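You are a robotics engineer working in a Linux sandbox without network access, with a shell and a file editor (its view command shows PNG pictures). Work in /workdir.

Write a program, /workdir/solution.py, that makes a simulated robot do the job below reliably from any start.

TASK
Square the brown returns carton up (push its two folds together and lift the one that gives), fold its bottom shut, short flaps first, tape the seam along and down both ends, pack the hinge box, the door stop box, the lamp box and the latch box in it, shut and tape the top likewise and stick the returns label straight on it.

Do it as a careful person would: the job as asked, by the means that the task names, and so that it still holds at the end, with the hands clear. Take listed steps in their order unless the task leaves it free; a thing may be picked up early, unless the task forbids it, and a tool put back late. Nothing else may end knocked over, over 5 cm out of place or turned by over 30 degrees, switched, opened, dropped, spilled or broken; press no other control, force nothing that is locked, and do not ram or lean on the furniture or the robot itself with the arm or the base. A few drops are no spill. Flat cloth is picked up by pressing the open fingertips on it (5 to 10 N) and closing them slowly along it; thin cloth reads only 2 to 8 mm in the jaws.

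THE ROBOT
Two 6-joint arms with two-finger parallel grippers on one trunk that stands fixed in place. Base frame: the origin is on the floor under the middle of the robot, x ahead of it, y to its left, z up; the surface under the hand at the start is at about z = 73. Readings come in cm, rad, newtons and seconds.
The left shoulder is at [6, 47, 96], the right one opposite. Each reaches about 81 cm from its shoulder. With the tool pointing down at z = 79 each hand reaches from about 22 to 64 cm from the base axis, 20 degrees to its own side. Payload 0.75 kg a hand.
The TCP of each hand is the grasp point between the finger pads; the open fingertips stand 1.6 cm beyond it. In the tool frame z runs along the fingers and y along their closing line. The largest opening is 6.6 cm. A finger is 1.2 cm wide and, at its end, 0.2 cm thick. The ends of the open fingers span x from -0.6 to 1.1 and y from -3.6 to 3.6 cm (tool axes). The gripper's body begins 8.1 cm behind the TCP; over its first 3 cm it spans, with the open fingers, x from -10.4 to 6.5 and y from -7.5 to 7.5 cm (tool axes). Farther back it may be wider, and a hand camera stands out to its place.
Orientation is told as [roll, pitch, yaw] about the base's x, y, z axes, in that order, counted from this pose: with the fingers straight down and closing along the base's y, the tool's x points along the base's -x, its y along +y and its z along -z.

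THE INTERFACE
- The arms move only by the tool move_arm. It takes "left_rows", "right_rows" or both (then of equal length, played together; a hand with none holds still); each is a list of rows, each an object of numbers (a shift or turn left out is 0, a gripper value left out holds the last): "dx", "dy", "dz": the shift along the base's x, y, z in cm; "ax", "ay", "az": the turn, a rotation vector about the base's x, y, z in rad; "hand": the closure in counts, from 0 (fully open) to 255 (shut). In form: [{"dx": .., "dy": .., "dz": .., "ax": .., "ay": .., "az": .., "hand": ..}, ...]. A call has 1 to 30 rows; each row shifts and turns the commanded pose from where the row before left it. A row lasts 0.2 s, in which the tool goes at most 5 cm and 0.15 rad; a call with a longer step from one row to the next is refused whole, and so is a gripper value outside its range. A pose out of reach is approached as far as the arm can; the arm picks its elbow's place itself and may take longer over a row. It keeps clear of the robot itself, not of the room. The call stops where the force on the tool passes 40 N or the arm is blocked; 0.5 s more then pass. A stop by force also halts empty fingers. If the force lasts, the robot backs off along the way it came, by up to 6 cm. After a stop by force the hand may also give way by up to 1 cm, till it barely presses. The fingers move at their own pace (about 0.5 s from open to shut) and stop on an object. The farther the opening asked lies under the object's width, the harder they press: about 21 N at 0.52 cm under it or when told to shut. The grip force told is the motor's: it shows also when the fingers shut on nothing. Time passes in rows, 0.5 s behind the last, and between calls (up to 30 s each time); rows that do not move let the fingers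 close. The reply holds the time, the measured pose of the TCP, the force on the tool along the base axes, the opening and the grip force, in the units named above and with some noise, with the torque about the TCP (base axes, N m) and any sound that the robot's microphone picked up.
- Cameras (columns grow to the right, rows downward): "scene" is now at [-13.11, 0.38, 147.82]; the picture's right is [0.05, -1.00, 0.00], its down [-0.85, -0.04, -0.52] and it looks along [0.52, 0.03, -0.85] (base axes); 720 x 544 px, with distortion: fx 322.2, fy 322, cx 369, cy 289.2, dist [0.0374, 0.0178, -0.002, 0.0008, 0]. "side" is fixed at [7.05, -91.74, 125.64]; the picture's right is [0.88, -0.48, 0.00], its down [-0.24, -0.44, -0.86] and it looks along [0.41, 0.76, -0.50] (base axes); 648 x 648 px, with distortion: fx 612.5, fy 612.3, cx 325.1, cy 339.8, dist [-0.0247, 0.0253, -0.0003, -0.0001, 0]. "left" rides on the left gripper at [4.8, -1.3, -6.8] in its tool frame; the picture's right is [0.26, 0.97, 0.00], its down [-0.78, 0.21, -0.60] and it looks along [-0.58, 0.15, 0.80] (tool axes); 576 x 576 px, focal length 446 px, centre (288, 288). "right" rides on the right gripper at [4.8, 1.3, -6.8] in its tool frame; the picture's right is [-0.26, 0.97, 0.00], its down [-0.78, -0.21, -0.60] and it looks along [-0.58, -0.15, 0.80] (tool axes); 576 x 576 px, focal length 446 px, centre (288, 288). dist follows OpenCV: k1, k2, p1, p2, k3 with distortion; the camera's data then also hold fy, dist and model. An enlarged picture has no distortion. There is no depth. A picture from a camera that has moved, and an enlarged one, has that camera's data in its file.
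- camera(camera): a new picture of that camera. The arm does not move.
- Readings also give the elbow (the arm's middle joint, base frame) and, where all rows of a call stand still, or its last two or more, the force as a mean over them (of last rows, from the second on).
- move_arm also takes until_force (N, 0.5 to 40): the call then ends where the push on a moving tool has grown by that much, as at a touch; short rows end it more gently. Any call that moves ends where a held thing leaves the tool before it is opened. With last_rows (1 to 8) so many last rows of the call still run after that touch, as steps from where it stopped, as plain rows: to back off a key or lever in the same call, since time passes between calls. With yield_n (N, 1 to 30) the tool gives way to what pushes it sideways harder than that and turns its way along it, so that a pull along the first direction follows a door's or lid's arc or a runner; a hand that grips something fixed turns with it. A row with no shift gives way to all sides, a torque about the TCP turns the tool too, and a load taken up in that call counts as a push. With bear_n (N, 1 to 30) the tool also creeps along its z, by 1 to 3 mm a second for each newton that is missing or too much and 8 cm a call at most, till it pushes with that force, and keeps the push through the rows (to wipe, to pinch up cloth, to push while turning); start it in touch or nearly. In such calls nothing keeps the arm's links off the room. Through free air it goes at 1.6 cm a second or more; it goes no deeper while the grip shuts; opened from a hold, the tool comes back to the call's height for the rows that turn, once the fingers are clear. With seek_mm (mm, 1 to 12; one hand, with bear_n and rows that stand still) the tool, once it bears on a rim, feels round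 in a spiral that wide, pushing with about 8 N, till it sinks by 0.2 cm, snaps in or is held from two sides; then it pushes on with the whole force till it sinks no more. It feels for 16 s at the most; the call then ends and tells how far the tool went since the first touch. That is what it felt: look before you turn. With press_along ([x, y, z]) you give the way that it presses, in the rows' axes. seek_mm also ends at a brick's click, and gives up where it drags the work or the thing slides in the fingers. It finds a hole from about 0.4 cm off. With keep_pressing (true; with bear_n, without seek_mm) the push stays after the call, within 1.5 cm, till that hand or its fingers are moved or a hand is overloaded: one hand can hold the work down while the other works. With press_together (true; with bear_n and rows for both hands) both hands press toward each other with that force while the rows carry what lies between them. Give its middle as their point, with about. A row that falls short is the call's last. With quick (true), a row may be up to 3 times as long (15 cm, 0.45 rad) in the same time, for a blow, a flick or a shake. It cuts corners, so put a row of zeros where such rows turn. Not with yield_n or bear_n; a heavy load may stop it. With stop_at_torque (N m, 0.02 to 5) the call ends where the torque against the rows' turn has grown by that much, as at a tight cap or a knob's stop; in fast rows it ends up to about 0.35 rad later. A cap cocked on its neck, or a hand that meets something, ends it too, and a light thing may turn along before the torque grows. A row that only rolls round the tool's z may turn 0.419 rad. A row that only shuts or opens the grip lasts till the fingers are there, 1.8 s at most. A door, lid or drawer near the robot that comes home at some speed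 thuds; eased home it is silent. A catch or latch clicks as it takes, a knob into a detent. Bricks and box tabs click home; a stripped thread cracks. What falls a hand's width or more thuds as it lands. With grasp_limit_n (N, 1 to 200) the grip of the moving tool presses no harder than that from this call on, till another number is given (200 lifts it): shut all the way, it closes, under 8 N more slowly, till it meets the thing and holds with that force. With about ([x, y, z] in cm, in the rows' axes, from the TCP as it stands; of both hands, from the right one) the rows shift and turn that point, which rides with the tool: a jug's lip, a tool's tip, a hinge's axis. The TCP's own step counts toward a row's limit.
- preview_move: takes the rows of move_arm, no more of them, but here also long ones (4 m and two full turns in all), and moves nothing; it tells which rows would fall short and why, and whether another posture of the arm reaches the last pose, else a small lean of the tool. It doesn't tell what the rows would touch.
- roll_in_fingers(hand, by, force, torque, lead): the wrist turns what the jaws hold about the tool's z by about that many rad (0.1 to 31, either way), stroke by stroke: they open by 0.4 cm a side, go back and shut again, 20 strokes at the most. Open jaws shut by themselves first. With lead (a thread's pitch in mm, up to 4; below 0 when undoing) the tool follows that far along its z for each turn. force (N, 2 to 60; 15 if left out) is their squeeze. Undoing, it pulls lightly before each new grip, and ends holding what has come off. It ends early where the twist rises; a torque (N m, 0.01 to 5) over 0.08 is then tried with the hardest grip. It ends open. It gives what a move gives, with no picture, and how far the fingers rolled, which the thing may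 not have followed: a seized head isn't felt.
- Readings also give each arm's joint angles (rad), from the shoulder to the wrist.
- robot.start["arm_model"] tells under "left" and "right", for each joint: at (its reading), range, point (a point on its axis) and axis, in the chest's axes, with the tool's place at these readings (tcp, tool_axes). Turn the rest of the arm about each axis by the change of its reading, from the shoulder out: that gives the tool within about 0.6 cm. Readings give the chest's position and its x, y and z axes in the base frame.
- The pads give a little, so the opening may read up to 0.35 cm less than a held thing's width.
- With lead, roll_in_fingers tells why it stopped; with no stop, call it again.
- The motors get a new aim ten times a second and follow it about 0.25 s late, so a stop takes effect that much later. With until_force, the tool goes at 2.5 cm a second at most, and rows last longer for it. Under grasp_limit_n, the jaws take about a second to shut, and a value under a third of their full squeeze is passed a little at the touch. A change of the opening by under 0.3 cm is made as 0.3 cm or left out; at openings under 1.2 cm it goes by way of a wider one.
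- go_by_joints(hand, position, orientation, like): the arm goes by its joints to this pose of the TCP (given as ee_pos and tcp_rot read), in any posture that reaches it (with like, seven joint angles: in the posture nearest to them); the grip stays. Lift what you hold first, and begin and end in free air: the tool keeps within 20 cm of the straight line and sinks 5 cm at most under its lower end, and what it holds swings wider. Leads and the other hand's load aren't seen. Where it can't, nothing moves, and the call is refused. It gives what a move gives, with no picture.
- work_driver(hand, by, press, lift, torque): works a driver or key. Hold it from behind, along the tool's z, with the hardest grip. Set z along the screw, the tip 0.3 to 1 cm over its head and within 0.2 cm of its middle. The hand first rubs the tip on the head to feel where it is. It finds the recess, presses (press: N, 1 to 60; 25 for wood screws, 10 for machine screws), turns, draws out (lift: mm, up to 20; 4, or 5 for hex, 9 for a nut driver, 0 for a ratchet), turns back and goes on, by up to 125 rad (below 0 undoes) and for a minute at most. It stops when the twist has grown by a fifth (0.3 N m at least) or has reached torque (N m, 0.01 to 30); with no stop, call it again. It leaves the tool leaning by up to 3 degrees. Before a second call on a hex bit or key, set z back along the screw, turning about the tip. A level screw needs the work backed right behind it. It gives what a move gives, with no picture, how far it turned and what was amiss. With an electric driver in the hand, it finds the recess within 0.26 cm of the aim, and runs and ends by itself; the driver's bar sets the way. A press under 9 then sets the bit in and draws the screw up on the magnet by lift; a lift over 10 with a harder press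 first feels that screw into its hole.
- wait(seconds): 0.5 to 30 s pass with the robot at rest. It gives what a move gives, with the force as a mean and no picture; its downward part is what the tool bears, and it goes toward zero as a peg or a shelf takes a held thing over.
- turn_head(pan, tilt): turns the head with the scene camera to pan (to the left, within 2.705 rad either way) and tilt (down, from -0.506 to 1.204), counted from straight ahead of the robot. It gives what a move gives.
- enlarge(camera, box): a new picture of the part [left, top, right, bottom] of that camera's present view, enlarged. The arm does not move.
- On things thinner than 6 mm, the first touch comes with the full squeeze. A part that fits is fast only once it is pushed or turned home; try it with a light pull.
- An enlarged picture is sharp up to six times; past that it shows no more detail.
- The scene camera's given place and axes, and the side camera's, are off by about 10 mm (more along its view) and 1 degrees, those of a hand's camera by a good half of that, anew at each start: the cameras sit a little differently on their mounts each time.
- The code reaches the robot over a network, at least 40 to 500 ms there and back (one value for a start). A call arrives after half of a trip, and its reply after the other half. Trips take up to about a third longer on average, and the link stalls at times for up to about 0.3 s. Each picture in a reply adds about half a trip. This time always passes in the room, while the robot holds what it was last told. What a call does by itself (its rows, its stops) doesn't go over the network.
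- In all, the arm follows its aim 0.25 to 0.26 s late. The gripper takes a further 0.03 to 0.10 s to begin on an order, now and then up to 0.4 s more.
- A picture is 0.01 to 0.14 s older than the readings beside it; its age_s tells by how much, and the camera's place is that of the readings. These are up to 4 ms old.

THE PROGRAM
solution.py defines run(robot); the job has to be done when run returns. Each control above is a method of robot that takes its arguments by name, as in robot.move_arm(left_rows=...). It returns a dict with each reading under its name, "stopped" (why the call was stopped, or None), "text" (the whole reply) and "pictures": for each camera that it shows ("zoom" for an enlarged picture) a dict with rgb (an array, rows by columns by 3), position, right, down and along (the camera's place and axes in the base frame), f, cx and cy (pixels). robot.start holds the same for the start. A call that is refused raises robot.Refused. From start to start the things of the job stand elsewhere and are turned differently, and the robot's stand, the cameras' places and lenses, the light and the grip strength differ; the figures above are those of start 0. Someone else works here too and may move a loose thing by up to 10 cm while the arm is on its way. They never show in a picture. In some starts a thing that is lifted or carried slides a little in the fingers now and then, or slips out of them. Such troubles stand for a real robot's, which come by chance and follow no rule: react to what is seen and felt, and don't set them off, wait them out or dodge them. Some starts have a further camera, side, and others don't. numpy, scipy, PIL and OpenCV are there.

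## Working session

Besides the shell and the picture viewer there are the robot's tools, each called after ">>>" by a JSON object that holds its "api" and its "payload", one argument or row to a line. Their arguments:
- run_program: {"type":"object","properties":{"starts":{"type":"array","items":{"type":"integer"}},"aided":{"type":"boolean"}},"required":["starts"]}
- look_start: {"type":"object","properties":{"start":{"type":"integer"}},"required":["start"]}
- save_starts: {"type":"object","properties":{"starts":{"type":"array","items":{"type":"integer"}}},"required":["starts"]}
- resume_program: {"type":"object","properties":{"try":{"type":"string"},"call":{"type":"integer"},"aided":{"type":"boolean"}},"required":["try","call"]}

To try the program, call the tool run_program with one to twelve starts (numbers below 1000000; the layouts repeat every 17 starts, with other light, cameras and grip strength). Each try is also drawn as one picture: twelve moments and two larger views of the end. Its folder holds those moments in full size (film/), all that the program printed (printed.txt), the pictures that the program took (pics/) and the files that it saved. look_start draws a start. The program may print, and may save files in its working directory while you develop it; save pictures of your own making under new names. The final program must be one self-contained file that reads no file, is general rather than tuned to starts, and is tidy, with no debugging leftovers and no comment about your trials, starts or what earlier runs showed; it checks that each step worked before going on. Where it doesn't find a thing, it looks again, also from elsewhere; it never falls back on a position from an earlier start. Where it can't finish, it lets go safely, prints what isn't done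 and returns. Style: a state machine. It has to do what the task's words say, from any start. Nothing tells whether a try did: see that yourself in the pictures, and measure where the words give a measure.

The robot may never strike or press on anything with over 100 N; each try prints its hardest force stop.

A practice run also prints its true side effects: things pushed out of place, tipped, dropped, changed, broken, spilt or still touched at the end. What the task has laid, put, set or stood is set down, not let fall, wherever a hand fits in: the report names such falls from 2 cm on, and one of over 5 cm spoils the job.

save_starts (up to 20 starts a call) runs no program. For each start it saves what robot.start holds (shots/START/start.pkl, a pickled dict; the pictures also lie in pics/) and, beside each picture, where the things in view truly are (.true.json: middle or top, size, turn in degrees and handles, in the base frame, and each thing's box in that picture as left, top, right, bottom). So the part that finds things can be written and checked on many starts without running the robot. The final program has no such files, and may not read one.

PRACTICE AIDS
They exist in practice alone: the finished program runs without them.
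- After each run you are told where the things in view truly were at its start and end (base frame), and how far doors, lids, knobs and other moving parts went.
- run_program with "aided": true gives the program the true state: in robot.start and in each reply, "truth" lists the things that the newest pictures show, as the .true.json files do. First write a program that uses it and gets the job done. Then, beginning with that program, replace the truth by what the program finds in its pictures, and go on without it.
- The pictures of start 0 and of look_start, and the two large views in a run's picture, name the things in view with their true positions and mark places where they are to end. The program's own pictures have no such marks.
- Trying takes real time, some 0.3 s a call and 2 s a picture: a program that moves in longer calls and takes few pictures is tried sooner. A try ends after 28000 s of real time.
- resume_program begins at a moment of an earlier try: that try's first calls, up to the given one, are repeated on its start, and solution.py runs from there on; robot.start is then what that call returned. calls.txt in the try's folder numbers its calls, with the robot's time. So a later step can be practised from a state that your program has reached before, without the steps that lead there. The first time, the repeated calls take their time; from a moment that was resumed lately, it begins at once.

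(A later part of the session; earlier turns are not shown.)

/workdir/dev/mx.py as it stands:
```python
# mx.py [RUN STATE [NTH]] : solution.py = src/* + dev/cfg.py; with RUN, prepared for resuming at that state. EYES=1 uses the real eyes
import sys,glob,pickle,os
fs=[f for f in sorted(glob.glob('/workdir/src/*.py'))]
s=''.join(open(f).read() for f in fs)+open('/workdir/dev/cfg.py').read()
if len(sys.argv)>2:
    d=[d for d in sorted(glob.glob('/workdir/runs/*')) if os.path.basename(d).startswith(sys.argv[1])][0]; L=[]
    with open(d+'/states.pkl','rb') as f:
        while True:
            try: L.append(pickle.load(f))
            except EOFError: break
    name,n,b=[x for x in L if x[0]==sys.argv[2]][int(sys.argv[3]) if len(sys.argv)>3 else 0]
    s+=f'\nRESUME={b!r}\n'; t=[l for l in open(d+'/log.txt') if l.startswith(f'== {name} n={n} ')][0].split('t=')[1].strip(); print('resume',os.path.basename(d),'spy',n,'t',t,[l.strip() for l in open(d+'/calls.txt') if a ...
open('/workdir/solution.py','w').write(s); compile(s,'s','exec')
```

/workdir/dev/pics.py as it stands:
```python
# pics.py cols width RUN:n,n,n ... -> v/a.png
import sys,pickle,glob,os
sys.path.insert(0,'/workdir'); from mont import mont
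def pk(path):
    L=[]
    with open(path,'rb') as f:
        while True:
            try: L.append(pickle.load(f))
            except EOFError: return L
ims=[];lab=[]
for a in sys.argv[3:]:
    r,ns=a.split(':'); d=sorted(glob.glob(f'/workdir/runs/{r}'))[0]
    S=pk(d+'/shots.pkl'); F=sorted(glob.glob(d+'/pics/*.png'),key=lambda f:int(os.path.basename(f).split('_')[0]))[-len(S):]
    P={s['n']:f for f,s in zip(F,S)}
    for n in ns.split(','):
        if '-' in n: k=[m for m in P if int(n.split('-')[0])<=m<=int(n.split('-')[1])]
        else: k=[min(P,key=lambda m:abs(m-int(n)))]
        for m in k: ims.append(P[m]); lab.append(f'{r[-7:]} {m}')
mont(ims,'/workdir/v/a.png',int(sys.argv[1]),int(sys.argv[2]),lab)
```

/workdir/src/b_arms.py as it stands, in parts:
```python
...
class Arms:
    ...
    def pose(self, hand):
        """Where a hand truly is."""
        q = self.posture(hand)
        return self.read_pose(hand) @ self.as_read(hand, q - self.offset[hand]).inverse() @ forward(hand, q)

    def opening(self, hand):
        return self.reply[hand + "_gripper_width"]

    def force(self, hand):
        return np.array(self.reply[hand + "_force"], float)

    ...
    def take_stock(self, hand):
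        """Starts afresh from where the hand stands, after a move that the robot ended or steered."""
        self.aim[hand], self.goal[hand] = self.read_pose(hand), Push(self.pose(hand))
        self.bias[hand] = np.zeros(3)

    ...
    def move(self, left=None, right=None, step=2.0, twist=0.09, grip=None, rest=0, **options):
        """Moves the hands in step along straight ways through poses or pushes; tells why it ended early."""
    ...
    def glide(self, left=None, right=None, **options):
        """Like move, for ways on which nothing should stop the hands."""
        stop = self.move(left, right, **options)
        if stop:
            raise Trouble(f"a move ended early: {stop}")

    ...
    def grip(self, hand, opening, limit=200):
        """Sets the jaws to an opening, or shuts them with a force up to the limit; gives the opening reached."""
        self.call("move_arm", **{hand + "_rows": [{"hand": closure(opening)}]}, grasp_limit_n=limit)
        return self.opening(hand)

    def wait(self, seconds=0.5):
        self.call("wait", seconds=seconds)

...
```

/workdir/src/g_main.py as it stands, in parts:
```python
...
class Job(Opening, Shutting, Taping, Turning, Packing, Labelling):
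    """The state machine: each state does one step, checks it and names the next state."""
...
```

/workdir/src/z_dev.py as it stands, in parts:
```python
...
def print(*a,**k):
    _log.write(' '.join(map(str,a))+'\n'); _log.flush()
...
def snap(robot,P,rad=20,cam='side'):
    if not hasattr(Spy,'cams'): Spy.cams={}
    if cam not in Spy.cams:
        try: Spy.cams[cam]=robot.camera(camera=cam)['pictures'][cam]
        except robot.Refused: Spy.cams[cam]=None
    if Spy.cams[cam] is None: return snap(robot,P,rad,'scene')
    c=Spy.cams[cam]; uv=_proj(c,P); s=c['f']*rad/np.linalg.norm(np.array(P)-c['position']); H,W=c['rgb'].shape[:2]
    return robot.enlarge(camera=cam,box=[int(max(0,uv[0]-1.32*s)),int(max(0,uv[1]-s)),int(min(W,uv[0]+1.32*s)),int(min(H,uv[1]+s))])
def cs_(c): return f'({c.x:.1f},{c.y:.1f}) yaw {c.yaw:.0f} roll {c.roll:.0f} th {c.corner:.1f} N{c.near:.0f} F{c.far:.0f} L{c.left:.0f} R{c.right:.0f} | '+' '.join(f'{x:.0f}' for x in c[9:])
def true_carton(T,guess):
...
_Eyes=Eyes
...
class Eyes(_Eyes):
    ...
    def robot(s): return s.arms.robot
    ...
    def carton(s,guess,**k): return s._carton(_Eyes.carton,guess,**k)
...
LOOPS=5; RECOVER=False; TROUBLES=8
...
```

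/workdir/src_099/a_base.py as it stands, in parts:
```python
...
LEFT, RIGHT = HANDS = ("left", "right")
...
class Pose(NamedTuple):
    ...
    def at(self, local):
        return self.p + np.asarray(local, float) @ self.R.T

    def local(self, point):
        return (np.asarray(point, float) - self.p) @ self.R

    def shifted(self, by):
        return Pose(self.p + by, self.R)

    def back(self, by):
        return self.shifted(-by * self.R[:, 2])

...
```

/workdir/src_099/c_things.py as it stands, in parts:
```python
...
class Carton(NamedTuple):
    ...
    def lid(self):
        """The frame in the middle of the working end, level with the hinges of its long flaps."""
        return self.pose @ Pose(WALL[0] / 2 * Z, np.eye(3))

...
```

```bash
cd /workdir && cat src/c_things.py | head -120; grep -n "def raised" -A16 src/a_base.py; grep -n "def tip" -A8 src/a_base.py; grep -n "def tool" -A8 src/a_base.py; grep -n "^PARK\|^HEAD\|^UNSEEN" -A1 src/*.py
```

```text
# ---------------------------------------------------------------- the things of the job

LONG, WIDE, FLAP, CARD, SPREAD = 24.0, 17.0, 8.5, 0.35, 12.5
WALL = np.array([10.1, 10.1, 9.4, 9.4])
SPAN = np.array([LONG, LONG, WIDE, WIDE])
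PANEL_HALVES = np.vstack([np.c_[SPAN + CARD, WALL, [CARD] * 4]] + [np.c_[SPAN - 0.6, [FLAP] * 4, [CARD] * 4]] * 2) / 2
NEAR, FAR, LEFT_END, RIGHT_END = range(4)
CORNERS = np.array([(-1, -1), (1, -1), (1, 1), (-1, 1)])


class Carton(NamedTuple):
    """The tube's middle and turn, its corner angle, and the flaps at the end being worked on and at the other end.

    Its axes are e (along the long walls, to the right), m (from the near wall to the far one) and u (toward the end
    being worked on). At roll 0 that end is up, at roll 90 it faces the robot. A flap is shut at 90.
    """
    x: float
    y: float
    yaw: float
    roll: float = 0.0
    corner: float = 90.0
    near: float = 0.0
    far: float = 0.0
    left: float = 0.0
    right: float = 0.0
    other_near: float = 0.0
    other_far: float = 0.0
    other_left: float = 0.0
    other_right: float = 0.0

    @property
    def pose(self):
        return Pose(carton_panels(np.array(self))[0][:4].mean(0), turn(Z, self.yaw) @ turn(X, self.roll))

    @property
    def e(self):
        return heading(self.yaw)

    @property
    def m(self):
        return heading(self.yaw + 90)

    @property
    def lid(self):
        """The frame in the middle of the working end, level with the hinges of its long flaps."""
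        return self.pose @ Pose(WALL[0] / 2 * Z, np.eye(3))

    def but(self, **changes):
        return self._replace(**changes)

    def toward(self, other, share):
        return Carton(*np.array(self) + share * (np.array(other) - self))

    def at_place_of(self, other):
        return self.but(x=other.x, y=other.y, yaw=other.yaw)

    def lies_at(self, other, distance, angle):
        return np.hypot(self.x - other.x, self.y - other.y) < distance and abs(self.yaw - other.yaw) < angle

    def pushed(self, side, along, distance):
        """The places that the standing carton slides through when a wall is pushed at a point along it."""
        way = [self]
        for _ in range(6):
            now, wall = way[-1], way[-1].wall(side)
            lever = np.cross(wall.R[:, 2], wall.at((along, 0, 0)) - now.pose.p)[2]
            step = distance / 6 / (1 + (lever / SPREAD) ** 2)
            way.append(now.but(x=now.x - step * wall.R[0, 2], y=now.y - step * wall.R[1, 2],
                               yaw=now.yaw + np.degrees(step * lever / SPREAD ** 2)))
        return way

    def turned_over(self):
        return Carton(self.x, self.y, self.yaw, wrap(self.roll + 180), 180 - self.corner, self.other_far,
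                      self.other_near, self.other_left, self.other_right, self.far, self.near, self.left, self.right)

    def blocks(self):
        return [Block(Pose(p, R), half) for p, R, half in zip(*carton_panels(np.array(self)), PANEL_HALVES)]

    def wall(self, side):
        return self.blocks()[side].pose

    def flap(self, side):
        return self.blocks()[4 + side].pose


def carton_panels(v):
    """Middles and axes (along, across, outward) of the 4 walls and 8 flaps, for one carton or many, on the bench."""
    c, s, zero = cos(v[..., 4]), sin(v[..., 4]), np.zeros_like(v[..., 4])
    d, side = np.stack([c, s, zero], -1), np.stack([-s, c, zero], -1)
    e, m, u = (np.broadcast_to(a, d.shape) for a in (X, Y, Z))
    along, out, up = np.stack([e, e, d, d], -2), np.stack([-m, m, side, -side], -2), np.stack([u] * 4, -2)
    wall = np.stack([-WIDE * d, WIDE * d, -LONG * e, LONG * e], -2) / 2 + CARD / 2 * out
    middles, frames = [wall], [np.stack([along, up, out], -1)]
    for end, angle in ((up, v[..., 5:9, None]), (-up, v[..., 9:13, None])):
        across = cos(angle) * end - sin(angle) * out
        middles.append(wall + WALL[:, None] / 2 * end + FLAP / 2 * across)
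        frames.append(np.stack([along, across, cos(angle) * out + sin(angle) * end], -1))
    R = spin(2, np.radians(v[..., 2])) @ spin(0, np.radians(v[..., 3]))
    middles, frames = np.concatenate(middles, -2) @ np.swapaxes(R, -1, -2), R[..., None, :, :] @ np.concatenate(frames, -3)
    lowest = (middles[..., 2] - (abs(frames[..., 2, :]) * PANEL_HALVES).sum(-1)).min(-1)
    return middles + np.stack([v[..., 0], v[..., 1], BENCH - lowest], -1)[..., None, :], frames


BOXES = {"hinge box": (6.4, 4.0, 3.0), "door stop box": (6.0, 4.0, 4.0), "lamp box": (5.0, 4.4, 5.8),
         "latch box": (6.6, 3.6, 3.4)}
BOX_COLOURS = dict(zip(BOXES, ("blue", "green", "yellow", "red")))
TRAY, TRAY_FLOOR = (20.0, 15.0, 1.2), 0.4
FEEDER, LABEL, LABEL_AHEAD = (11.8, 12.0, 7.5), (11.4, 7.6), 2.6

# The tape gun's frame lies in the middle of its handle: x toward the head, y to the side of the roll.
GUN_HEIGHT, GUN_WEIGHT, GUN_MIDDLE = 2.9, 4.0, np.array([11.5, 1.8, 0])
ROLL, ROLL_RADIUS = np.array([13.1, 2.8, 0]), 5.4
ROLLER, ROLLER_RADIUS = np.array([23.5, -3.3, 0]), 1.2
GUN_BALLS = np.array([(-4.5, 0, 0, 1.9), (-1.5, 0, 0, 1.9), (*ROLL, 5.9), (19.5, -1, 0, 3), (22.8, -2.4, 1.4, 2),
                      (22.8, -2.4, -1.4, 2)])


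def standing(foot, size):
    """The block of a thing that stands on the origin of its frame."""
211:def raised(hand, pose, by, q=None):
212-    """A pose lifted straight up, and leant outward as little as the wrist needs (coming from q, if given)."""
213-    top = pose.shifted(by * Z)
214-    axis = unit(np.cross(top.p - SHOULDER[hand], Z))
215-    for lean in (0, 8, 16, 28, 45):
216-        leant = top.turned(axis, lean, top.p)
217-        ways = [follow(hand, start, [leant]) for start in (inverse(hand, leant) if q is None else [q])]
218-        if any(way is not None and joint_room(way[-1]) > 0.05 for way in ways):
219-            return leant
220-    return top
221-
222-
223-def joint_torques(hand, q, point, force):
224-    elbow, wrist, frames = links(hand, q)
225-    origins = np.array([SHOULDER[hand]] * 2 + [elbow] + [wrist] * 3)
226-    directions = np.array([R[:, a] for R, a in zip(frames, (2, 1, 1, 2, 1, 2))]) * MIRROR[hand][:, None]
227-    return np.cross(directions, (point - origins) / 100) @ force
116:def tip(point, R, side=0, opening=JAW):
117-    """The pose with the fingertips' middle, or with one fingertip, at a point."""
118-    return placing((0, side * opening / 2, 1.6), point, R)
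119-
120-
121-# ---------------------------------------------------------------- arm model
122-
123-SHOULDER_AS_TOLD = {LEFT: np.array([6, 47, 96.0]), RIGHT: np.array([6, -47, 96.0])}
124-SHOULDER = dict(SHOULDER_AS_TOLD)
76:def tool(az, tilt, roll=0):
77-    """Tool axes: pointing toward az, tilt off straight down; at roll 0 the jaws close level."""
78-    return axes(sin(tilt) * heading(az) - cos(tilt) * Z, heading(az + 90)) @ turn(Z, roll)
79-
80-
81-class Pose(NamedTuple):
82-    p: np.ndarray
83-    R: np.ndarray
84-
src/c_views.py:5:HEAD = (-0.2, 0.9)
src/c_views.py:6:PARK = {LEFT: Pose(np.array([27, 50, 101.0]), tool(0, 10)), RIGHT: Pose(np.array([27, -54, 101.0]), tool(0, 10))}
src/c_views.py-7-SURVEY_POSTURES = {
--
src/c_views.py:12:UNSEEN = [block((45, 0, 78), (60, 160, 10)), block((68, -20, 90), (14, 70, 40))]
src/c_views.py-13-
```

```bash
cd /workdir && cat > dev/cfg.py <<'E'
STOP=lambda n,j:n=='return_gun'; LOOPS=14; RECOVER=False; TROUBLES=7
def _show(j,tag):
    a=j.arms; P=a.pose(LEFT).at(1.6*Z); snap(a.robot,P,7,'scene'); a.robot.camera(camera='left'); snap(a.robot,P,12,'side'); snap(a.robot,j.carton.pose.p,25,'scene')
    c,up=true_carton(a.robot.last,j.carton); print(tag,a.robot.n,cs_(c),f'up {up:.2f}','tip',c.lid.local(P),'F',a.force(LEFT),'w',a.opening(LEFT),'dir',c.lid.R.T@a.pose(LEFT).R[:,2])
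_steady=Job.steady
def _st(s,o):
    _steady(s,o); _show(s,'steady')
Job.steady=_st
def _lg(j):
    a=j.arms; _show(j,'before')
    a.glide(left=a.goal[LEFT].pose); _show(j,'unloaded')
    a.glide(left=a.goal[LEFT].pose.shifted(2*Z),step=.5); _show(j,'up2')
    a.glide(left=a.goal[LEFT].pose.shifted(4*Z),step=.5); _show(j,'up6')
HOOK={'let_go':_lg}
E
python3 dev/mx.py 099_start8 tape_left_end -1
```

```text
resume 099_start8 spy 1000 t 1336.3 ['998 1336.3 s move_arm', '999 1336.4 s enlarge', '1000 1336.7 s enlarge']
```

>>> {"api": "resume_program", "payload": {
  "try": "099_start8",
  "call": 1000,
  "aided": true
}}

```text
start 8: the program ran to its end; ended at 1349 s after 16 calls; force stops 0; side effects: returns carton front top is still touched; returns gun is still touched; picture: runs/100_start8/film.png
truly, at the start (base frame, cm): brown returns carton middle [37.8, -5.2, 73.2], turned -84.0 degrees; hinge box middle [37.2, 20.4, 74.9], turned 79.0 degrees; brown returns carton inside top [33.4, -5.7, 81.8], turned -84.0 degrees; door stop box middle [39.1, 30.5, 75.4], turned 79.0 degrees; lamp box middle [29.5, 21.9, 76.3], turned 79.0 degrees; latch box middle [31.3, 32.0, 75.1], turned 79.0 degrees; returns label middle [55.6, 23.1, 80.5], turned -115.0 degrees; brown returns carton left wall middle [37.4, -1.7, 73.9], turned to 2.0 degrees (shut 90.0, open 0.0); brown returns carton left bottom flap middle [28.5, -2.7, 73.9], turned to 0.0 degrees (shut 90.0, open 0.0); brown returns carton front bottom flap middle [28.5, -6.2, 73.2], turned to 0.0 degrees (shut 90.0, open 0.0); brown returns carton left top flap middle [46.4, -0.7, 73.9], turned to 0.0 degrees (shut 90.0, open 0.0); spares tray middle [34.3, 26.3, 73.6], turned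 79.0 degrees; brown returns carton front top flap middle [47.1, -4.2, 73.2], turned to 0.0 degrees (shut 90.0, open 0.0); brown returns carton back wall middle [39.6, -22.1, 74.2], turned to 178.0 degrees (shut 90.0, open 0.0); brown returns carton back bottom flap middle [30.3, -23.1, 74.2], turned to 0.0 degrees (shut 90.0, open 0.0); brown returns carton back top flap middle [49.0, -21.1, 74.2], turned to 0.0 degrees (shut 90.0, open 0.0)
truly, at the end (base frame, cm): brown returns carton middle [45.4, -14.5, 78.2], turned -55.0 degrees; returns label middle [55.6, 23.1, 80.5], turned -115.0 degrees; brown returns carton left top flap middle [33.8, -13.0, 82.9], turned to 90.0 degrees (shut 90.0, open 0.0); blue tape gun middle [45.0, -28.9, 97.1], turned 125.0 degrees; brown returns carton left wall middle [31.3, -9.5, 78.2], turned to 89.7 degrees (shut 90.0, open 0.0); brown returns carton front top flap middle [41.8, -17.0, 83.3], turned to 90.3 degrees (shut 90.0, open 0.0); brown returns carton left bottom flap middle [33.8, -13.1, 73.5], turned to 89.7 degrees (shut 90.0, open 0.0); brown returns carton back top flap middle [34.7, -22.0, 83.3], turned to 90.3 degrees (shut 90.0, open 0.0); brown returns carton front bottom flap middle [41.8, -17.0, 73.2], turned to 90.0 degrees (shut 90.0, open 0.0); brown returns carton back bottom flap middle [34.7, -22.0, 73.2], turned to 90.0 degrees (shut 90.0, open 0.0); brown returns carton back wall middle [31.2, -24.5, 78.2], turned to 90.3 degrees (shut 90.0, open 0.0); spares tray middle [34.2, 26.3, 73.6], turned 79.0 degrees; label feeder middle [58.0, 21.9, 76.7], turned -115.0 degrees; carton leaflet middle [80.8, -6.7, 86.3], turned -97.0 degrees
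truly, parts that move: brown returns carton left wall turns from 90 (shut) to 0 (open) degrees: 2 at the start, 2 to 135 on the way, 89.7 at the end; brown returns carton left bottom flap turns from 90 (shut) to 0 (open) degrees: 0 at the start, 0 to 103.4 on the way, 89.7 at the end; brown returns carton front bottom flap turns from 90 (shut) to 0 (open) degrees: 0 at the start, -0.2 to 90.3 on the way, 90 at the end; brown returns carton left top flap turns from 90 (shut) to 0 (open) degrees: 0 at the start, -1.7 to 96.1 on the way, 90 at the end; brown returns carton front top flap turns from 90 (shut) to 0 (open) degrees: 0 at the start, -5.2 to 90.3 on the way, 90.3 at the end; brown returns carton back wall turns from 90 (shut) to 0 (open) degrees: 178 at the start, 45 to 178 on the way, 90.3 at the end; brown returns carton back bottom flap turns from 90 (shut) to 0 (open) degrees: 0 at the start, -17.2 to 90.4 on the way, 90 at the end; brown returns carton back top flap turns from 90 (shut) to 0 (open) degrees: 0 at the start, -1.1 to 90.3 on the way, 90.3 at the end
```

```bash
cd /workdir; cat runs/100_start8/log.txt | cut -c1-220; ls runs/100_start8/pics
```

```text
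== tape_left_end n=1000 t=1336.7
steady 1014 (38.3,-19.5) yaw -55 roll -0 th 90.3 N90 F90 L90 R90 | 90 90 90 92 up -0.00 tip [-10.    5.8   0.2] F [ 3.3 -0.7 20.6] w 0.0 dir [ 0.3 -0.7 -0.6]
    carton n=1015 None q-1.00 
FAILED   File "solution.py", line 2764, in _carton
    try: c=f(s,guess,*a,**k); return c
           ~^^^^^^^^^^^^^^^^
  File "solution.py", line 1449, in carton
    sight = self.sight("scene", guess.pose.p, 24)
  File "solution.py", line 1337, in sight
    return Sight(view, self.tints[camera], self.card, [np.concatenate(part) for part in zip(*balls)], self.screen)
                                                                                                      ^^^^^^^^^^^
AttributeError: 'Eyes' object has no attribute 'screen'

   n=1016 t=1347.8 l p[38.  -6.8 84.4] err[ 0.1 -0.3  0. ] P[ -0.  -0. -16.] F[ 3.3 -0.7 20.6] w0.0
   n=1016 t=1347.8 r p[ 45.3 -28.4 102.8] err[-0.  -0.1 -0. ] P[-0.6  0.8 -5. ] F[5.2 0.7 0.4] w2.16
1064_zoom.json
1064_zoom.png
1073_scene.json
1073_scene.png
1074_zoom.json
1074_zoom.png
1075_left.json
1075_left.png
1076_side.json
1076_side.png
1077_zoom.json
1077_zoom.png
1078_zoom.json
1078_zoom.png
1079_zoom.json
1079_zoom.png
1080_zoom.json
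1080_zoom.png
```

```bash
cd /workdir && echo "_Eyes.screen=None" >> dev/cfg.py && python3 dev/mx.py 099_start8 tape_left_end -1
```

```text
resume 099_start8 spy 1000 t 1336.3 ['998 1336.3 s move_arm', '999 1336.4 s enlarge', '1000 1336.7 s enlarge']
```

>>> {"api": "resume_program", "payload": {
  "try": "099_start8",
  "call": 1000,
  "aided": true
}}

```text
start 8: the program ran to its end; ended at 1393 s after 53 calls; force stops 0; side effects: returns gun is still touched; picture: runs/101_start8/film.png
truly, at the start (base frame, cm): brown returns carton middle [37.8, -5.2, 73.2], turned -84.0 degrees; hinge box middle [37.2, 20.4, 74.9], turned 79.0 degrees; brown returns carton inside top [33.4, -5.7, 81.8], turned -84.0 degrees; door stop box middle [39.1, 30.5, 75.4], turned 79.0 degrees; lamp box middle [29.5, 21.9, 76.3], turned 79.0 degrees; latch box middle [31.3, 32.0, 75.1], turned 79.0 degrees; returns label middle [55.6, 23.1, 80.5], turned -115.0 degrees; brown returns carton left wall middle [37.4, -1.7, 73.9], turned to 2.0 degrees (shut 90.0, open 0.0); brown returns carton left bottom flap middle [28.5, -2.7, 73.9], turned to 0.0 degrees (shut 90.0, open 0.0); brown returns carton front bottom flap middle [28.5, -6.2, 73.2], turned to 0.0 degrees (shut 90.0, open 0.0); brown returns carton left top flap middle [46.4, -0.7, 73.9], turned to 0.0 degrees (shut 90.0, open 0.0); spares tray middle [34.3, 26.3, 73.6], turned 79.0 degrees; brown returns carton front top flap middle [47.1, -4.2, 73.2], turned to 0.0 degrees (shut 90.0, open 0.0); brown returns carton back wall middle [39.6, -22.1, 74.2], turned to 178.0 degrees (shut 90.0, open 0.0); brown returns carton back bottom flap middle [30.3, -23.1, 74.2], turned to 0.0 degrees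 (shut 90.0, open 0.0); brown returns carton back top flap middle [49.0, -21.1, 74.2], turned to 0.0 degrees (shut 90.0, open 0.0)
truly, at the end (base frame, cm): brown returns carton middle [45.4, -14.5, 78.2], turned -55.0 degrees; returns label middle [55.6, 23.1, 80.5], turned -115.0 degrees; blue tape gun middle [44.5, -27.8, 108.5], turned 118.0 degrees; brown returns carton right top flap middle [42.7, -26.0, 82.9], turned to 90.0 degrees (shut 90.0, open 0.0); brown returns carton front top flap middle [41.8, -17.0, 83.3], turned to 90.3 degrees (shut 90.0, open 0.0); brown returns carton back top flap middle [34.7, -22.0, 83.3], turned to 90.2 degrees (shut 90.0, open 0.0); brown returns carton left top flap middle [33.8, -13.1, 82.9], turned to 90.0 degrees (shut 90.0, open 0.0); brown returns carton right wall middle [45.2, -29.5, 78.2], turned to 89.7 degrees (shut 90.0, open 0.0); spares tray middle [34.2, 26.3, 73.6], turned 79.0 degrees; brown returns carton back wall middle [31.2, -24.5, 78.2], turned to 90.3 degrees (shut 90.0, open 0.0); brown returns carton left wall middle [31.3, -9.5, 78.2], turned to 89.7 degrees (shut 90.0, open 0.0); brown returns carton front bottom flap middle [41.8, -17.0, 73.2], turned to 90.0 degrees (shut 90.0, open 0.0); brown returns carton back bottom flap middle [34.7, -22.0, 73.2], turned to 90.0 degrees (shut 90.0, open 0.0); brown returns carton left bottom flap middle [33.8, -13.1, 73.5], turned to 89.7 degrees (shut 90.0, open 0.0)
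truly, parts that move: brown returns carton left wall turns from 90 (shut) to 0 (open) degrees: 2 at the start, 2 to 89.7 on the way, 89.7 at the end; brown returns carton left bottom flap turns from 90 (shut) to 0 (open) degrees: 0 at the start, 0 to 89.7 on the way, 89.7 at the end; brown returns carton front bottom flap turns from 90 (shut) to 0 (open) degrees: 0 at the start, 0 to 90 on the way, 90 at the end; brown returns carton left top flap turns from 90 (shut) to 0 (open) degrees: 0 at the start, 0 to 90 on the way, 90 at the end; brown returns carton front top flap turns from 90 (shut) to 0 (open) degrees: 0 at the start, 0 to 90.3 on the way, 90.3 at the end; brown returns carton back wall turns from 90 (shut) to 0 (open) degrees: 178 at the start, 90.3 to 178 on the way, 90.3 at the end; brown returns carton back bottom flap turns from 90 (shut) to 0 (open) degrees: 0 at the start, 0 to 90 on the way, 90 at the end; brown returns carton back top flap turns from 90 (shut) to 0 (open) degrees: 0 at the start, 0 to 90.3 on the way, 90.2 at the end
```

```bash
cd /workdir; cat runs/101_start8/log.txt | cut -c1-220; ls runs/101_start8/pics | grep png | xargs
```

```text
== tape_left_end n=1000 t=1336.7
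steady 1014 (38.3,-19.5) yaw -55 roll -0 th 90.3 N90 F90 L90 R90 | 90 90 90 92 up -0.00 tip [-10.    5.7   0.2] F [ 2.2 -1.1 18.7] w 0.0 dir [ 0.3 -0.7 -0.6]
    carton n=1015 (38.2,-19.6) yaw -55 roll 0 th 89.7 N89 F90 L91 R93  q0.76 
    see n=1016  blue tape gun (45.2 -29.6 106.8) 125 moved 0.0 q0.74 a92/136 err roller (-0.1 0.1 0.1)(0.1 -0.0 0.5) held (4.1 0.1 -0.8)(-0.4 2.8 -0.8)
   ! 1018 1353.8 ['heard: rip']
    see n=1019  blue tape gun (40.4 -22.7 107.9) 125 moved 0.1 q0.76 a88/132 err roller (-0.3 -0.1 0.2)(0.3 0.2 -0.0) held (4.1 0.1 -0.8)(-0.4 2.7 -1.1)
   ! 1020 1357.3 ['heard: rip, rip, rip']
    see n=1021  blue tape gun (35.7 -15.9 108.5) -53 moved 0.1 q0.68 a69/128 err roller (-0.3 -0.1 0.2)(0.1 0.0 -0.3) held (4.2 0.1 -0.8)(-0.3 2.6 -1.3)
   ! 1022 1360.7 ['heard: rip, rip']
    see n=1023  blue tape gun (30.4 -9.0 108.4) -56 moved 0.2 q0.60 a41/122 err roller (-0.1 0.3 0.3)(-0.2 -0.3 0.7) held (4.1 0.3 -0.8)(-0.0 2.2 -0.6)
    see n=1025  blue tape gun (20.1 5.7 100.9) -55 moved 0.1 q0.63 a77/140 err roller (-0.1 -0.2 0.1)(0.1 0.3 -0.6) held (4.1 0.1 -0.8)(0.1 2.6 -1.2)
   ! 1028 1369.3 ['heard: rip']
   ! 1029 1371.9 ['heard: rip, snap, rip']
   ! 1030 1378.5 ['heard: rip, snap']
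== let_go n=1031 t=1380.7
before 1035 (38.3,-19.5) yaw -55 roll -0 th 90.3 N90 F90 L90 R90 | 90 90 90 92 up -0.00 tip [-10.    5.7   0.2] F [-0.8  2.6 20. ] w 0.0 dir [ 0.3 -0.7 -0.6]
unloaded 1040 (38.3,-19.5) yaw -55 roll 0 th 90.3 N90 F90 L90 R90 | 90 90 90 92 up -0.01 tip [-9.9  5.7  0.3] F [-6.9  6.1  4.4] w 0.0 dir [ 0.4 -0.7 -0.6]
up2 1045 (38.3,-19.5) yaw -55 roll 0 th 90.3 N90 F90 L90 R90 | 90 90 90 92 up -0.01 tip [-9.8  5.9  2.3] F [ 5.3 -4.8 -3.7] w 0.0 dir [ 0.4 -0.7 -0.6]
up6 1050 (38.3,-19.5) yaw -55 roll 0 th 90.3 N90 F90 L90 R90 | 90 90 90 92 up -0.01 tip [-9.7  5.9  6.3] F [-0.4 -1.  -3.6] w 0.0 dir [ 0.3 -0.7 -0.6]
== return_gun n=1053 t=1392.5
1065_zoom.png 1074_scene.png 1075_zoom.png 1076_left.png 1077_side.png 1078_zoom.png 1079_zoom.png 1080_zoom.png 1081_zoom.png 1084_zoom.png 1086_zoom.png 1088_zoom.png 1090_zoom.png 1097_zoom.png 1098_left.png 1099_zoom.png 1100_zoom.png 1102_zoom.png 1103_left.png 1104_zoom.png 1105_zoom.png 1107_zoom.png 1108_left.png 1109_zoom.png 1110_zoom.png 1112_zoom.png 1113_left.png 1114_zoom.png 1115_zoom.png
```

```bash
cd /workdir; python3 dev/pics.py 4 1400 101_start8:1075,1076,1097,1099,1102,1107,1109,1110 && echo done
```

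```text
done
```

View /workdir/v/a.png

```text
read_image /workdir/v/a.png failed: ret.returncode=1, ret.stderr=b'convert: the picture is 5600x2122 pixels; each side may be at most 4096\n'
```

```bash
cd /workdir && python3 dev/pics.py 4 400 101_start8:1075,1076,1097,1099,1102,1107,1109,1110 && echo done
```

```text
done
```

View /workdir/v/a.png

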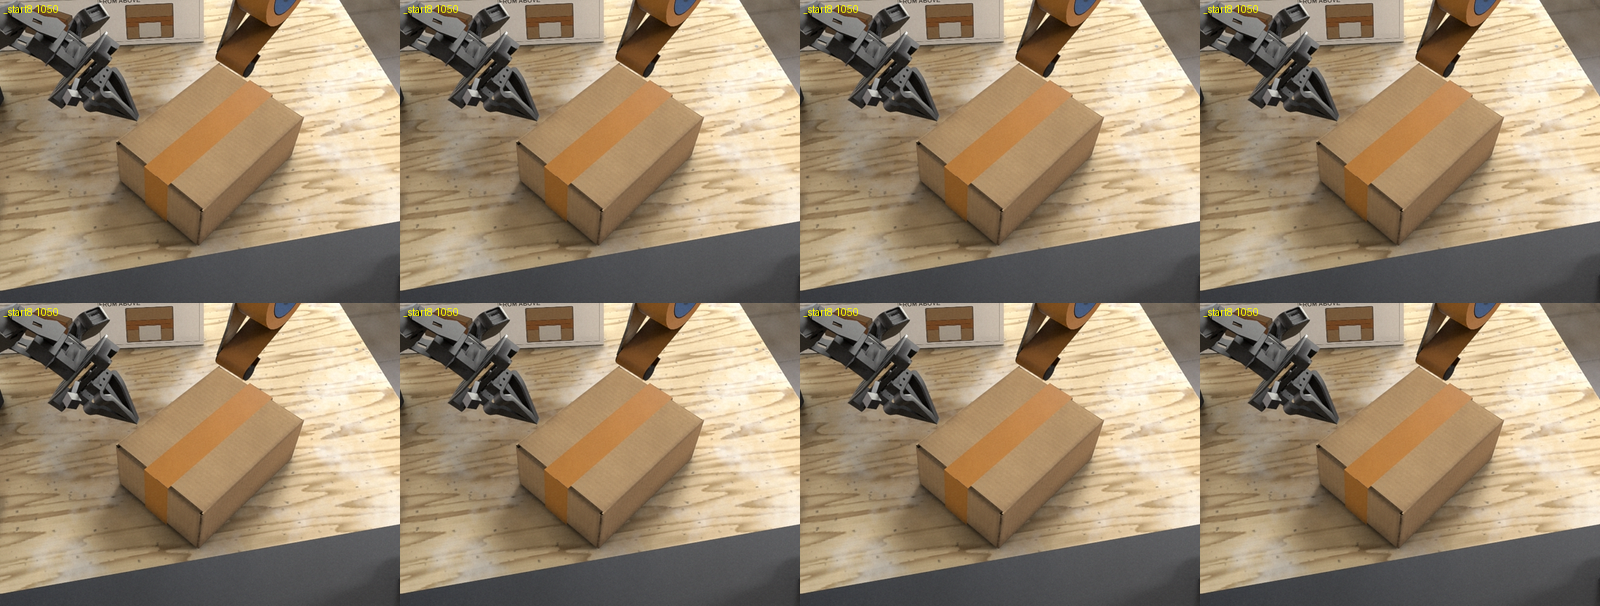

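```bash
cd /workdir && cat > dev/cfg.py <<'E'
STOP=lambda n,j:n=='return_gun'; LOOPS=14; RECOVER=False; TROUBLES=7
_Eyes.screen=None
RENAME={'tape_left_end':'probe'}
def _show(j,tag):
    a=j.arms; P=a.pose(LEFT).at(1.6*Z); snap(a.robot,P,9,'scene'); a.robot.camera(camera='left'); snap(a.robot,P,14,'side'); snap(a.robot,j.carton.pose.p,25,'scene')
    c,up=true_carton(a.robot.last,j.carton); print(tag,a.robot.n,cs_(c),f'up {up:.2f}','tip',j.carton.lid.local(P),'F',a.force(LEFT),'w',a.opening(LEFT),'dir',c.lid.R.T@a.pose(LEFT).R[:,2])
def probe(j):
    a=j.arms; a.wait(); a.take_stock(LEFT); a.take_stock(RIGHT); _show(j,'risen')
    p=a.pose(LEFT)
    for i in (2,4,6):
        print(a.move(left=p.back(i),step=.5,until_force=25)); _show(j,f'back{i}')
    return j.return_gun
Job.probe=probe
E
python3 dev/mx.py 099_start8 tape_left_end -1
```

```text
resume 099_start8 spy 1000 t 1336.3 ['998 1336.3 s move_arm', '999 1336.4 s enlarge', '1000 1336.7 s enlarge']
```

>>> {"api": "resume_program", "payload": {
  "try": "099_start8",
  "call": 1025,
  "aided": true
}}

```text
start 8: the program ran to its end; ended at 1388 s after 22 calls; force stops 0; side effects: returns carton front top is still touched; returns gun is still touched; picture: runs/102_start8/film.png
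truly, at the start (base frame, cm): brown returns carton middle [37.8, -5.2, 73.2], turned -84.0 degrees; hinge box middle [37.2, 20.4, 74.9], turned 79.0 degrees; brown returns carton inside top [33.4, -5.7, 81.8], turned -84.0 degrees; door stop box middle [39.1, 30.5, 75.4], turned 79.0 degrees; lamp box middle [29.5, 21.9, 76.3], turned 79.0 degrees; latch box middle [31.3, 32.0, 75.1], turned 79.0 degrees; returns label middle [55.6, 23.1, 80.5], turned -115.0 degrees; brown returns carton left wall middle [37.4, -1.7, 73.9], turned to 2.0 degrees (shut 90.0, open 0.0); brown returns carton left bottom flap middle [28.5, -2.7, 73.9], turned to 0.0 degrees (shut 90.0, open 0.0); brown returns carton front bottom flap middle [28.5, -6.2, 73.2], turned to 0.0 degrees (shut 90.0, open 0.0); brown returns carton left top flap middle [46.4, -0.7, 73.9], turned to 0.0 degrees (shut 90.0, open 0.0); spares tray middle [34.3, 26.3, 73.6], turned 79.0 degrees; brown returns carton front top flap middle [47.1, -4.2, 73.2], turned to 0.0 degrees (shut 90.0, open 0.0); brown returns carton back wall middle [39.6, -22.1, 74.2], turned to 178.0 degrees (shut 90.0, open 0.0); brown returns carton back bottom flap middle [30.3, -23.1, 74.2], turned to 0.0 degrees (shut 90.0, open 0.0); brown returns carton back top flap middle [49.0, -21.1, 74.2], turned to 0.0 degrees (shut 90.0, open 0.0)
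truly, at the end (base frame, cm): brown returns carton middle [48.8, -9.5, 88.5], turned -55.0 degrees; returns label middle [55.6, 23.1, 80.5], turned -115.0 degrees; brown returns carton left top flap middle [36.8, -8.7, 92.5], turned to 89.9 degrees (shut 90.0, open 0.0); blue tape gun middle [44.4, -27.9, 108.8], turned 118.0 degrees; brown returns carton left wall middle [34.7, -4.5, 88.2], turned to 89.7 degrees (shut 90.0, open 0.0); brown returns carton front top flap middle [44.9, -12.7, 92.8], turned to 90.2 degrees (shut 90.0, open 0.0); brown returns carton front bottom flap middle [45.6, -11.1, 82.8], turned to 90.0 degrees (shut 90.0, open 0.0); brown returns carton back top flap middle [37.8, -17.6, 91.5], turned to 90.2 degrees (shut 90.0, open 0.0); brown returns carton back bottom flap middle [38.5, -16.1, 81.6], turned to 90.0 degrees (shut 90.0, open 0.0); brown returns carton right top flap middle [45.9, -21.5, 91.1], turned to 89.9 degrees (shut 90.0, open 0.0); brown returns carton back wall middle [34.6, -19.3, 85.9], turned to 90.3 degrees (shut 90.0, open 0.0); brown returns carton right wall middle [48.7, -24.3, 86.2], turned to 89.7 degrees (shut 90.0, open 0.0); label feeder middle [58.0, 21.9, 76.7], turned -115.0 degrees; spares tray middle [34.2, 26.3, 73.6], turned 79.0 degrees; carton leaflet middle [80.8, -6.7, 86.3], turned -97.0 degrees
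truly, parts that move: brown returns carton left wall turns from 90 (shut) to 0 (open) degrees: 2 at the start, 2 to 135 on the way, 89.7 at the end; brown returns carton left bottom flap turns from 90 (shut) to 0 (open) degrees: 0 at the start, 0 to 103.4 on the way, 89.7 at the end; brown returns carton front bottom flap turns from 90 (shut) to 0 (open) degrees: 0 at the start, -0.2 to 90.3 on the way, 90 at the end; brown returns carton left top flap turns from 90 (shut) to 0 (open) degrees: 0 at the start, -1.7 to 96.1 on the way, 89.9 at the end; brown returns carton front top flap turns from 90 (shut) to 0 (open) degrees: 0 at the start, -5.2 to 90.3 on the way, 90.2 at the end; brown returns carton back wall turns from 90 (shut) to 0 (open) degrees: 178 at the start, 45 to 178 on the way, 90.3 at the end; brown returns carton back bottom flap turns from 90 (shut) to 0 (open) degrees: 0 at the start, -17.2 to 90.4 on the way, 90 at the end; brown returns carton back top flap turns from 90 (shut) to 0 (open) degrees: 0 at the start, -1.1 to 90.3 on the way, 90.2 at the end
```

```bash
cd /workdir; cat runs/102_start8/log.txt | cut -c1-220; ls runs/102_start8/pics | grep png | xargs; cat dev/pics.py
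```

```text
== probe n=1000 t=1379.4
risen 1007 (38.3,-17.9) yaw -55 roll 8 th 90.3 N90 F90 L90 R90 | 90 90 90 92 up 1.41 tip [-10.9   5.9   4.6] F [  0.3  -0.7 -10.1] w 0.0 dir [ 0.3 -0.8 -0.5]
None
back2 1012 (39.9,-17.1) yaw -55 roll 9 th 90.3 N90 F90 L90 R90 | 90 90 90 92 up 5.10 tip [-10.8   7.7   8. ] F [ 6.  -7.7 -9.2] w 0.0 dir [ 0.3 -0.8 -0.5]
None
back4 1017 (40.9,-15.9) yaw -55 roll 9 th 90.3 N90 F90 L90 R90 | 90 90 90 92 up 6.56 tip [-11.3   9.2   9.4] F [ 10.5 -10.1  -8.5] w 0.0 dir [ 0.4 -0.8 -0.5]
None
back6 1022 (41.7,-14.4) yaw -55 roll 9 th 90.3 N90 F90 L90 R90 | 90 90 90 92 up 7.79 tip [-12.1  10.7  10.6] F [ 12.9 -10.4  -8.1] w 0.0 dir [ 0.4 -0.8 -0.5]
== return_gun n=1022 t=1387.5
1092_scene.png 1093_zoom.png 1094_left.png 1095_side.png 1096_zoom.png 1097_zoom.png 1099_zoom.png 1100_left.png 1101_zoom.png 1102_zoom.png 1104_zoom.png 1105_left.png 1106_zoom.png 1107_zoom.png 1109_zoom.png 1110_left.png 1111_zoom.png 1112_zoom.png
# pics.py cols width RUN:n,n,n ... -> v/a.png
import sys,pickle,glob,os
sys.path.insert(0,'/workdir'); from mont import mont
def pk(path):
    L=[]
    with open(path,'rb') as f:
        while True:
            try: L.append(pickle.load(f))
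            except EOFError: return L
ims=[];lab=[]
for a in sys.argv[3:]:
    r,ns=a.split(':'); d=sorted(glob.glob(f'/workdir/runs/{r}'))[0]
    S=pk(d+'/shots.pkl'); F=sorted(glob.glob(d+'/pics/*.png'),key=lambda f:int(os.path.basename(f).split('_')[0]))[-len(S):]
    P={s['n']:f for f,s in zip(F,S)}
    for n in ns.split(','):
        if '-' in n: k=[m for m in P if int(n.split('-')[0])<=m<=int(n.split('-')[1])]
        else: k=[min(P,key=lambda m:abs(m-int(n)))]
        for m in k: ims.append(P[m]); lab.append(f'{r[-7:]} {m}')
mont(ims,'/workdir/v/a.png',int(sys.argv[1]),int(sys.argv[2]),lab)
```

```bash
cd /workdir && python3 dev/pics.py 3 520 102_start8:1003,1004,1006,1007,1019,1021 && echo done
```

```text
done
```

View /workdir/v/a.png

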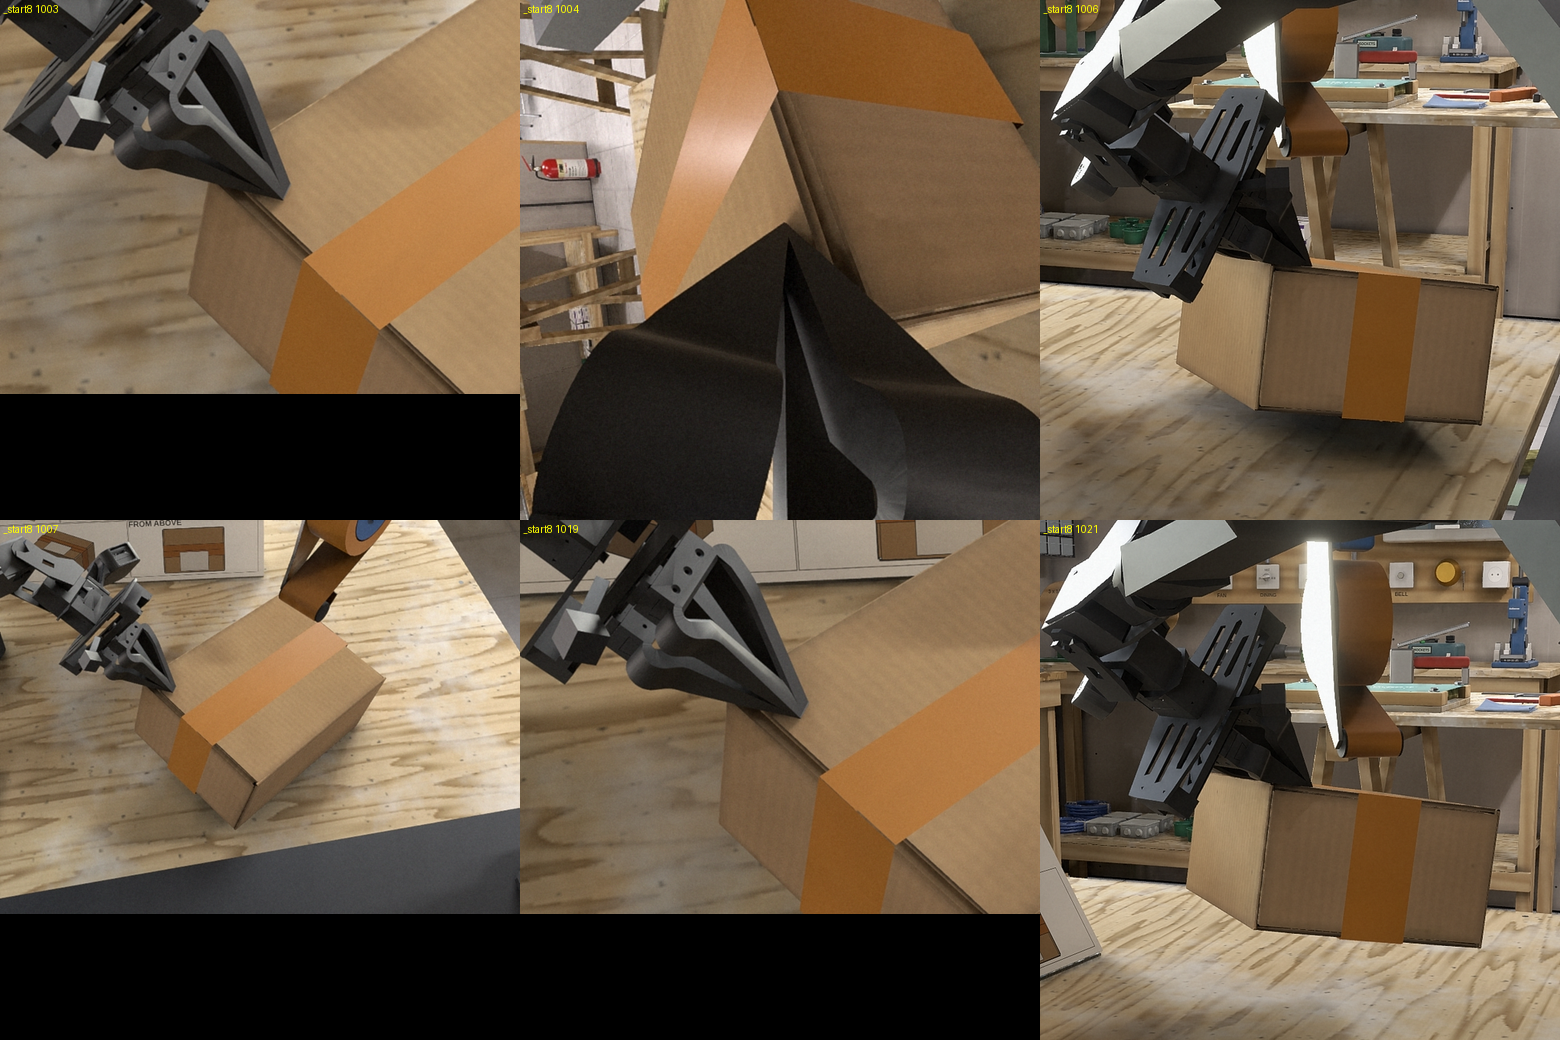

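```bash
cd /workdir && cat > dev/cfg.py <<'E'
STOP=lambda n,j:n=='return_gun'; LOOPS=14; RECOVER=False; TROUBLES=7
_Eyes.screen=None
RENAME={'tape_left_end':'probe'}
def _show(j,tag):
    a=j.arms; P=a.pose(LEFT).at(1.6*Z); snap(a.robot,j.carton.pose.p,25,'scene')
    c,up=true_carton(a.robot.last,j.carton); print(tag,a.robot.n,cs_(c),f'up {up:.2f}','tip',j.carton.lid.local(P),'F',a.force(LEFT),'w',a.opening(LEFT),a.reply['left_grasp_force'])
def probe(j):
    a=j.arms; a.wait(); a.take_stock(LEFT); a.take_stock(RIGHT); _show(j,'risen')
    for w in (.35,.7,1.5,0,.35,3,.25):
        a.grip(LEFT,w); a.wait(); _show(j,f'grip{w}')
    return j.return_gun
Job.probe=probe
E
python3 dev/mx.py 099_start8 tape_left_end -1
```

```text
resume 099_start8 spy 1000 t 1336.3 ['998 1336.3 s move_arm', '999 1336.4 s enlarge', '1000 1336.7 s enlarge']
```

>>> {"api": "resume_program", "payload": {
  "try": "099_start8",
  "call": 1025,
  "aided": true
}}

```text
start 8: the program ran to its end; ended at 1397 s after 24 calls; force stops 0; side effects: returns carton front top is still touched; returns gun is still touched; picture: runs/103_start8/film.png
truly, at the start (base frame, cm): brown returns carton middle [37.8, -5.2, 73.2], turned -84.0 degrees; hinge box middle [37.2, 20.4, 74.9], turned 79.0 degrees; brown returns carton inside top [33.4, -5.7, 81.8], turned -84.0 degrees; door stop box middle [39.1, 30.5, 75.4], turned 79.0 degrees; lamp box middle [29.5, 21.9, 76.3], turned 79.0 degrees; latch box middle [31.3, 32.0, 75.1], turned 79.0 degrees; returns label middle [55.6, 23.1, 80.5], turned -115.0 degrees; brown returns carton left wall middle [37.4, -1.7, 73.9], turned to 2.0 degrees (shut 90.0, open 0.0); brown returns carton left bottom flap middle [28.5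, -2.7, 73.9], turned to 0.0 degrees (shut 90.0, open 0.0); brown returns carton front bottom flap middle [28.5, -6.2, 73.2], turned to 0.0 degrees (shut 90.0, open 0.0); brown returns carton left top flap middle [46.4, -0.7, 73.9], turned to 0.0 degrees (shut 90.0, open 0.0); spares tray middle [34.3, 26.3, 73.6], turned 79.0 degrees; brown returns carton front top flap middle [47.1, -4.2, 73.2], turned to 0.0 degrees (shut 90.0, open 0.0); brown returns carton back wall middle [39.6, -22.1, 74.2], turned to 178.0 degrees (shut 90.0, open 0.0); brown returns carton back bottom flap middle [30.3, -23.1, 74.2], turned to 0.0 degrees (shut 90.0, open 0.0); brown returns carton back top flap middle [49.0, -21.1, 74.2], turned to 0.0 degrees (shut 90.0, open 0.0)
truly, at the end (base frame, cm): brown returns carton middle [45.8, -12.9, 82.5], turned -55.0 degrees; returns label middle [55.6, 23.1, 80.5], turned -115.0 degrees; brown returns carton left top flap middle [33.9, -12.2, 86.6], turned to 89.9 degrees (shut 90.0, open 0.0); blue tape gun middle [44.5, -27.9, 108.9], turned 118.0 degrees; brown returns carton left wall middle [31.7, -7.8, 82.5], turned to 89.7 degrees (shut 90.0, open 0.0); brown returns carton front top flap middle [41.9, -16.2, 86.8], turned to 90.2 degrees (shut 90.0, open 0.0); brown returns carton left bottom flap middle [34.5, -10.4, 77.4], turned to 89.7 degrees (shut 90.0, open 0.0); brown returns carton back top flap middle [34.8, -21.1, 85.4], turned to 90.2 degrees (shut 90.0, open 0.0); brown returns carton front bottom flap middle [42.6, -14.4, 76.9], turned to 89.9 degrees (shut 90.0, open 0.0); brown returns carton back bottom flap middle [35.4, -19.2, 75.5], turned to 90.0 degrees (shut 90.0, open 0.0); brown returns carton right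 top flap middle [42.8, -25.0, 84.8], turned to 89.9 degrees (shut 90.0, open 0.0); brown returns carton back wall middle [31.6, -22.5, 79.8], turned to 90.3 degrees (shut 90.0, open 0.0); brown returns carton right wall middle [45.6, -27.7, 79.8], turned to 89.7 degrees (shut 90.0, open 0.0); spares tray middle [34.2, 26.3, 73.6], turned 79.0 degrees; label feeder middle [58.0, 21.9, 76.7], turned -115.0 degrees; carton leaflet middle [80.8, -6.7, 86.3], turned -97.0 degrees
truly, parts that move: brown returns carton left wall turns from 90 (shut) to 0 (open) degrees: 2 at the start, 2 to 89.7 on the way, 89.7 at the end; brown returns carton left bottom flap turns from 90 (shut) to 0 (open) degrees: 0 at the start, 0 to 89.7 on the way, 89.7 at the end; brown returns carton front bottom flap turns from 90 (shut) to 0 (open) degrees: 0 at the start, 0 to 90 on the way, 89.9 at the end; brown returns carton left top flap turns from 90 (shut) to 0 (open) degrees: 0 at the start, 0 to 90 on the way, 89.9 at the end; brown returns carton front top flap turns from 90 (shut) to 0 (open) degrees: 0 at the start, 0 to 90.3 on the way, 90.2 at the end; brown returns carton back wall turns from 90 (shut) to 0 (open) degrees: 178 at the start, 90.3 to 178 on the way, 90.3 at the end; brown returns carton back bottom flap turns from 90 (shut) to 0 (open) degrees: 0 at the start, 0 to 90 on the way, 90 at the end; brown returns carton back top flap turns from 90 (shut) to 0 (open) degrees: 0 at the start, 0 to 90.2 on the way, 90.2 at the end
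```

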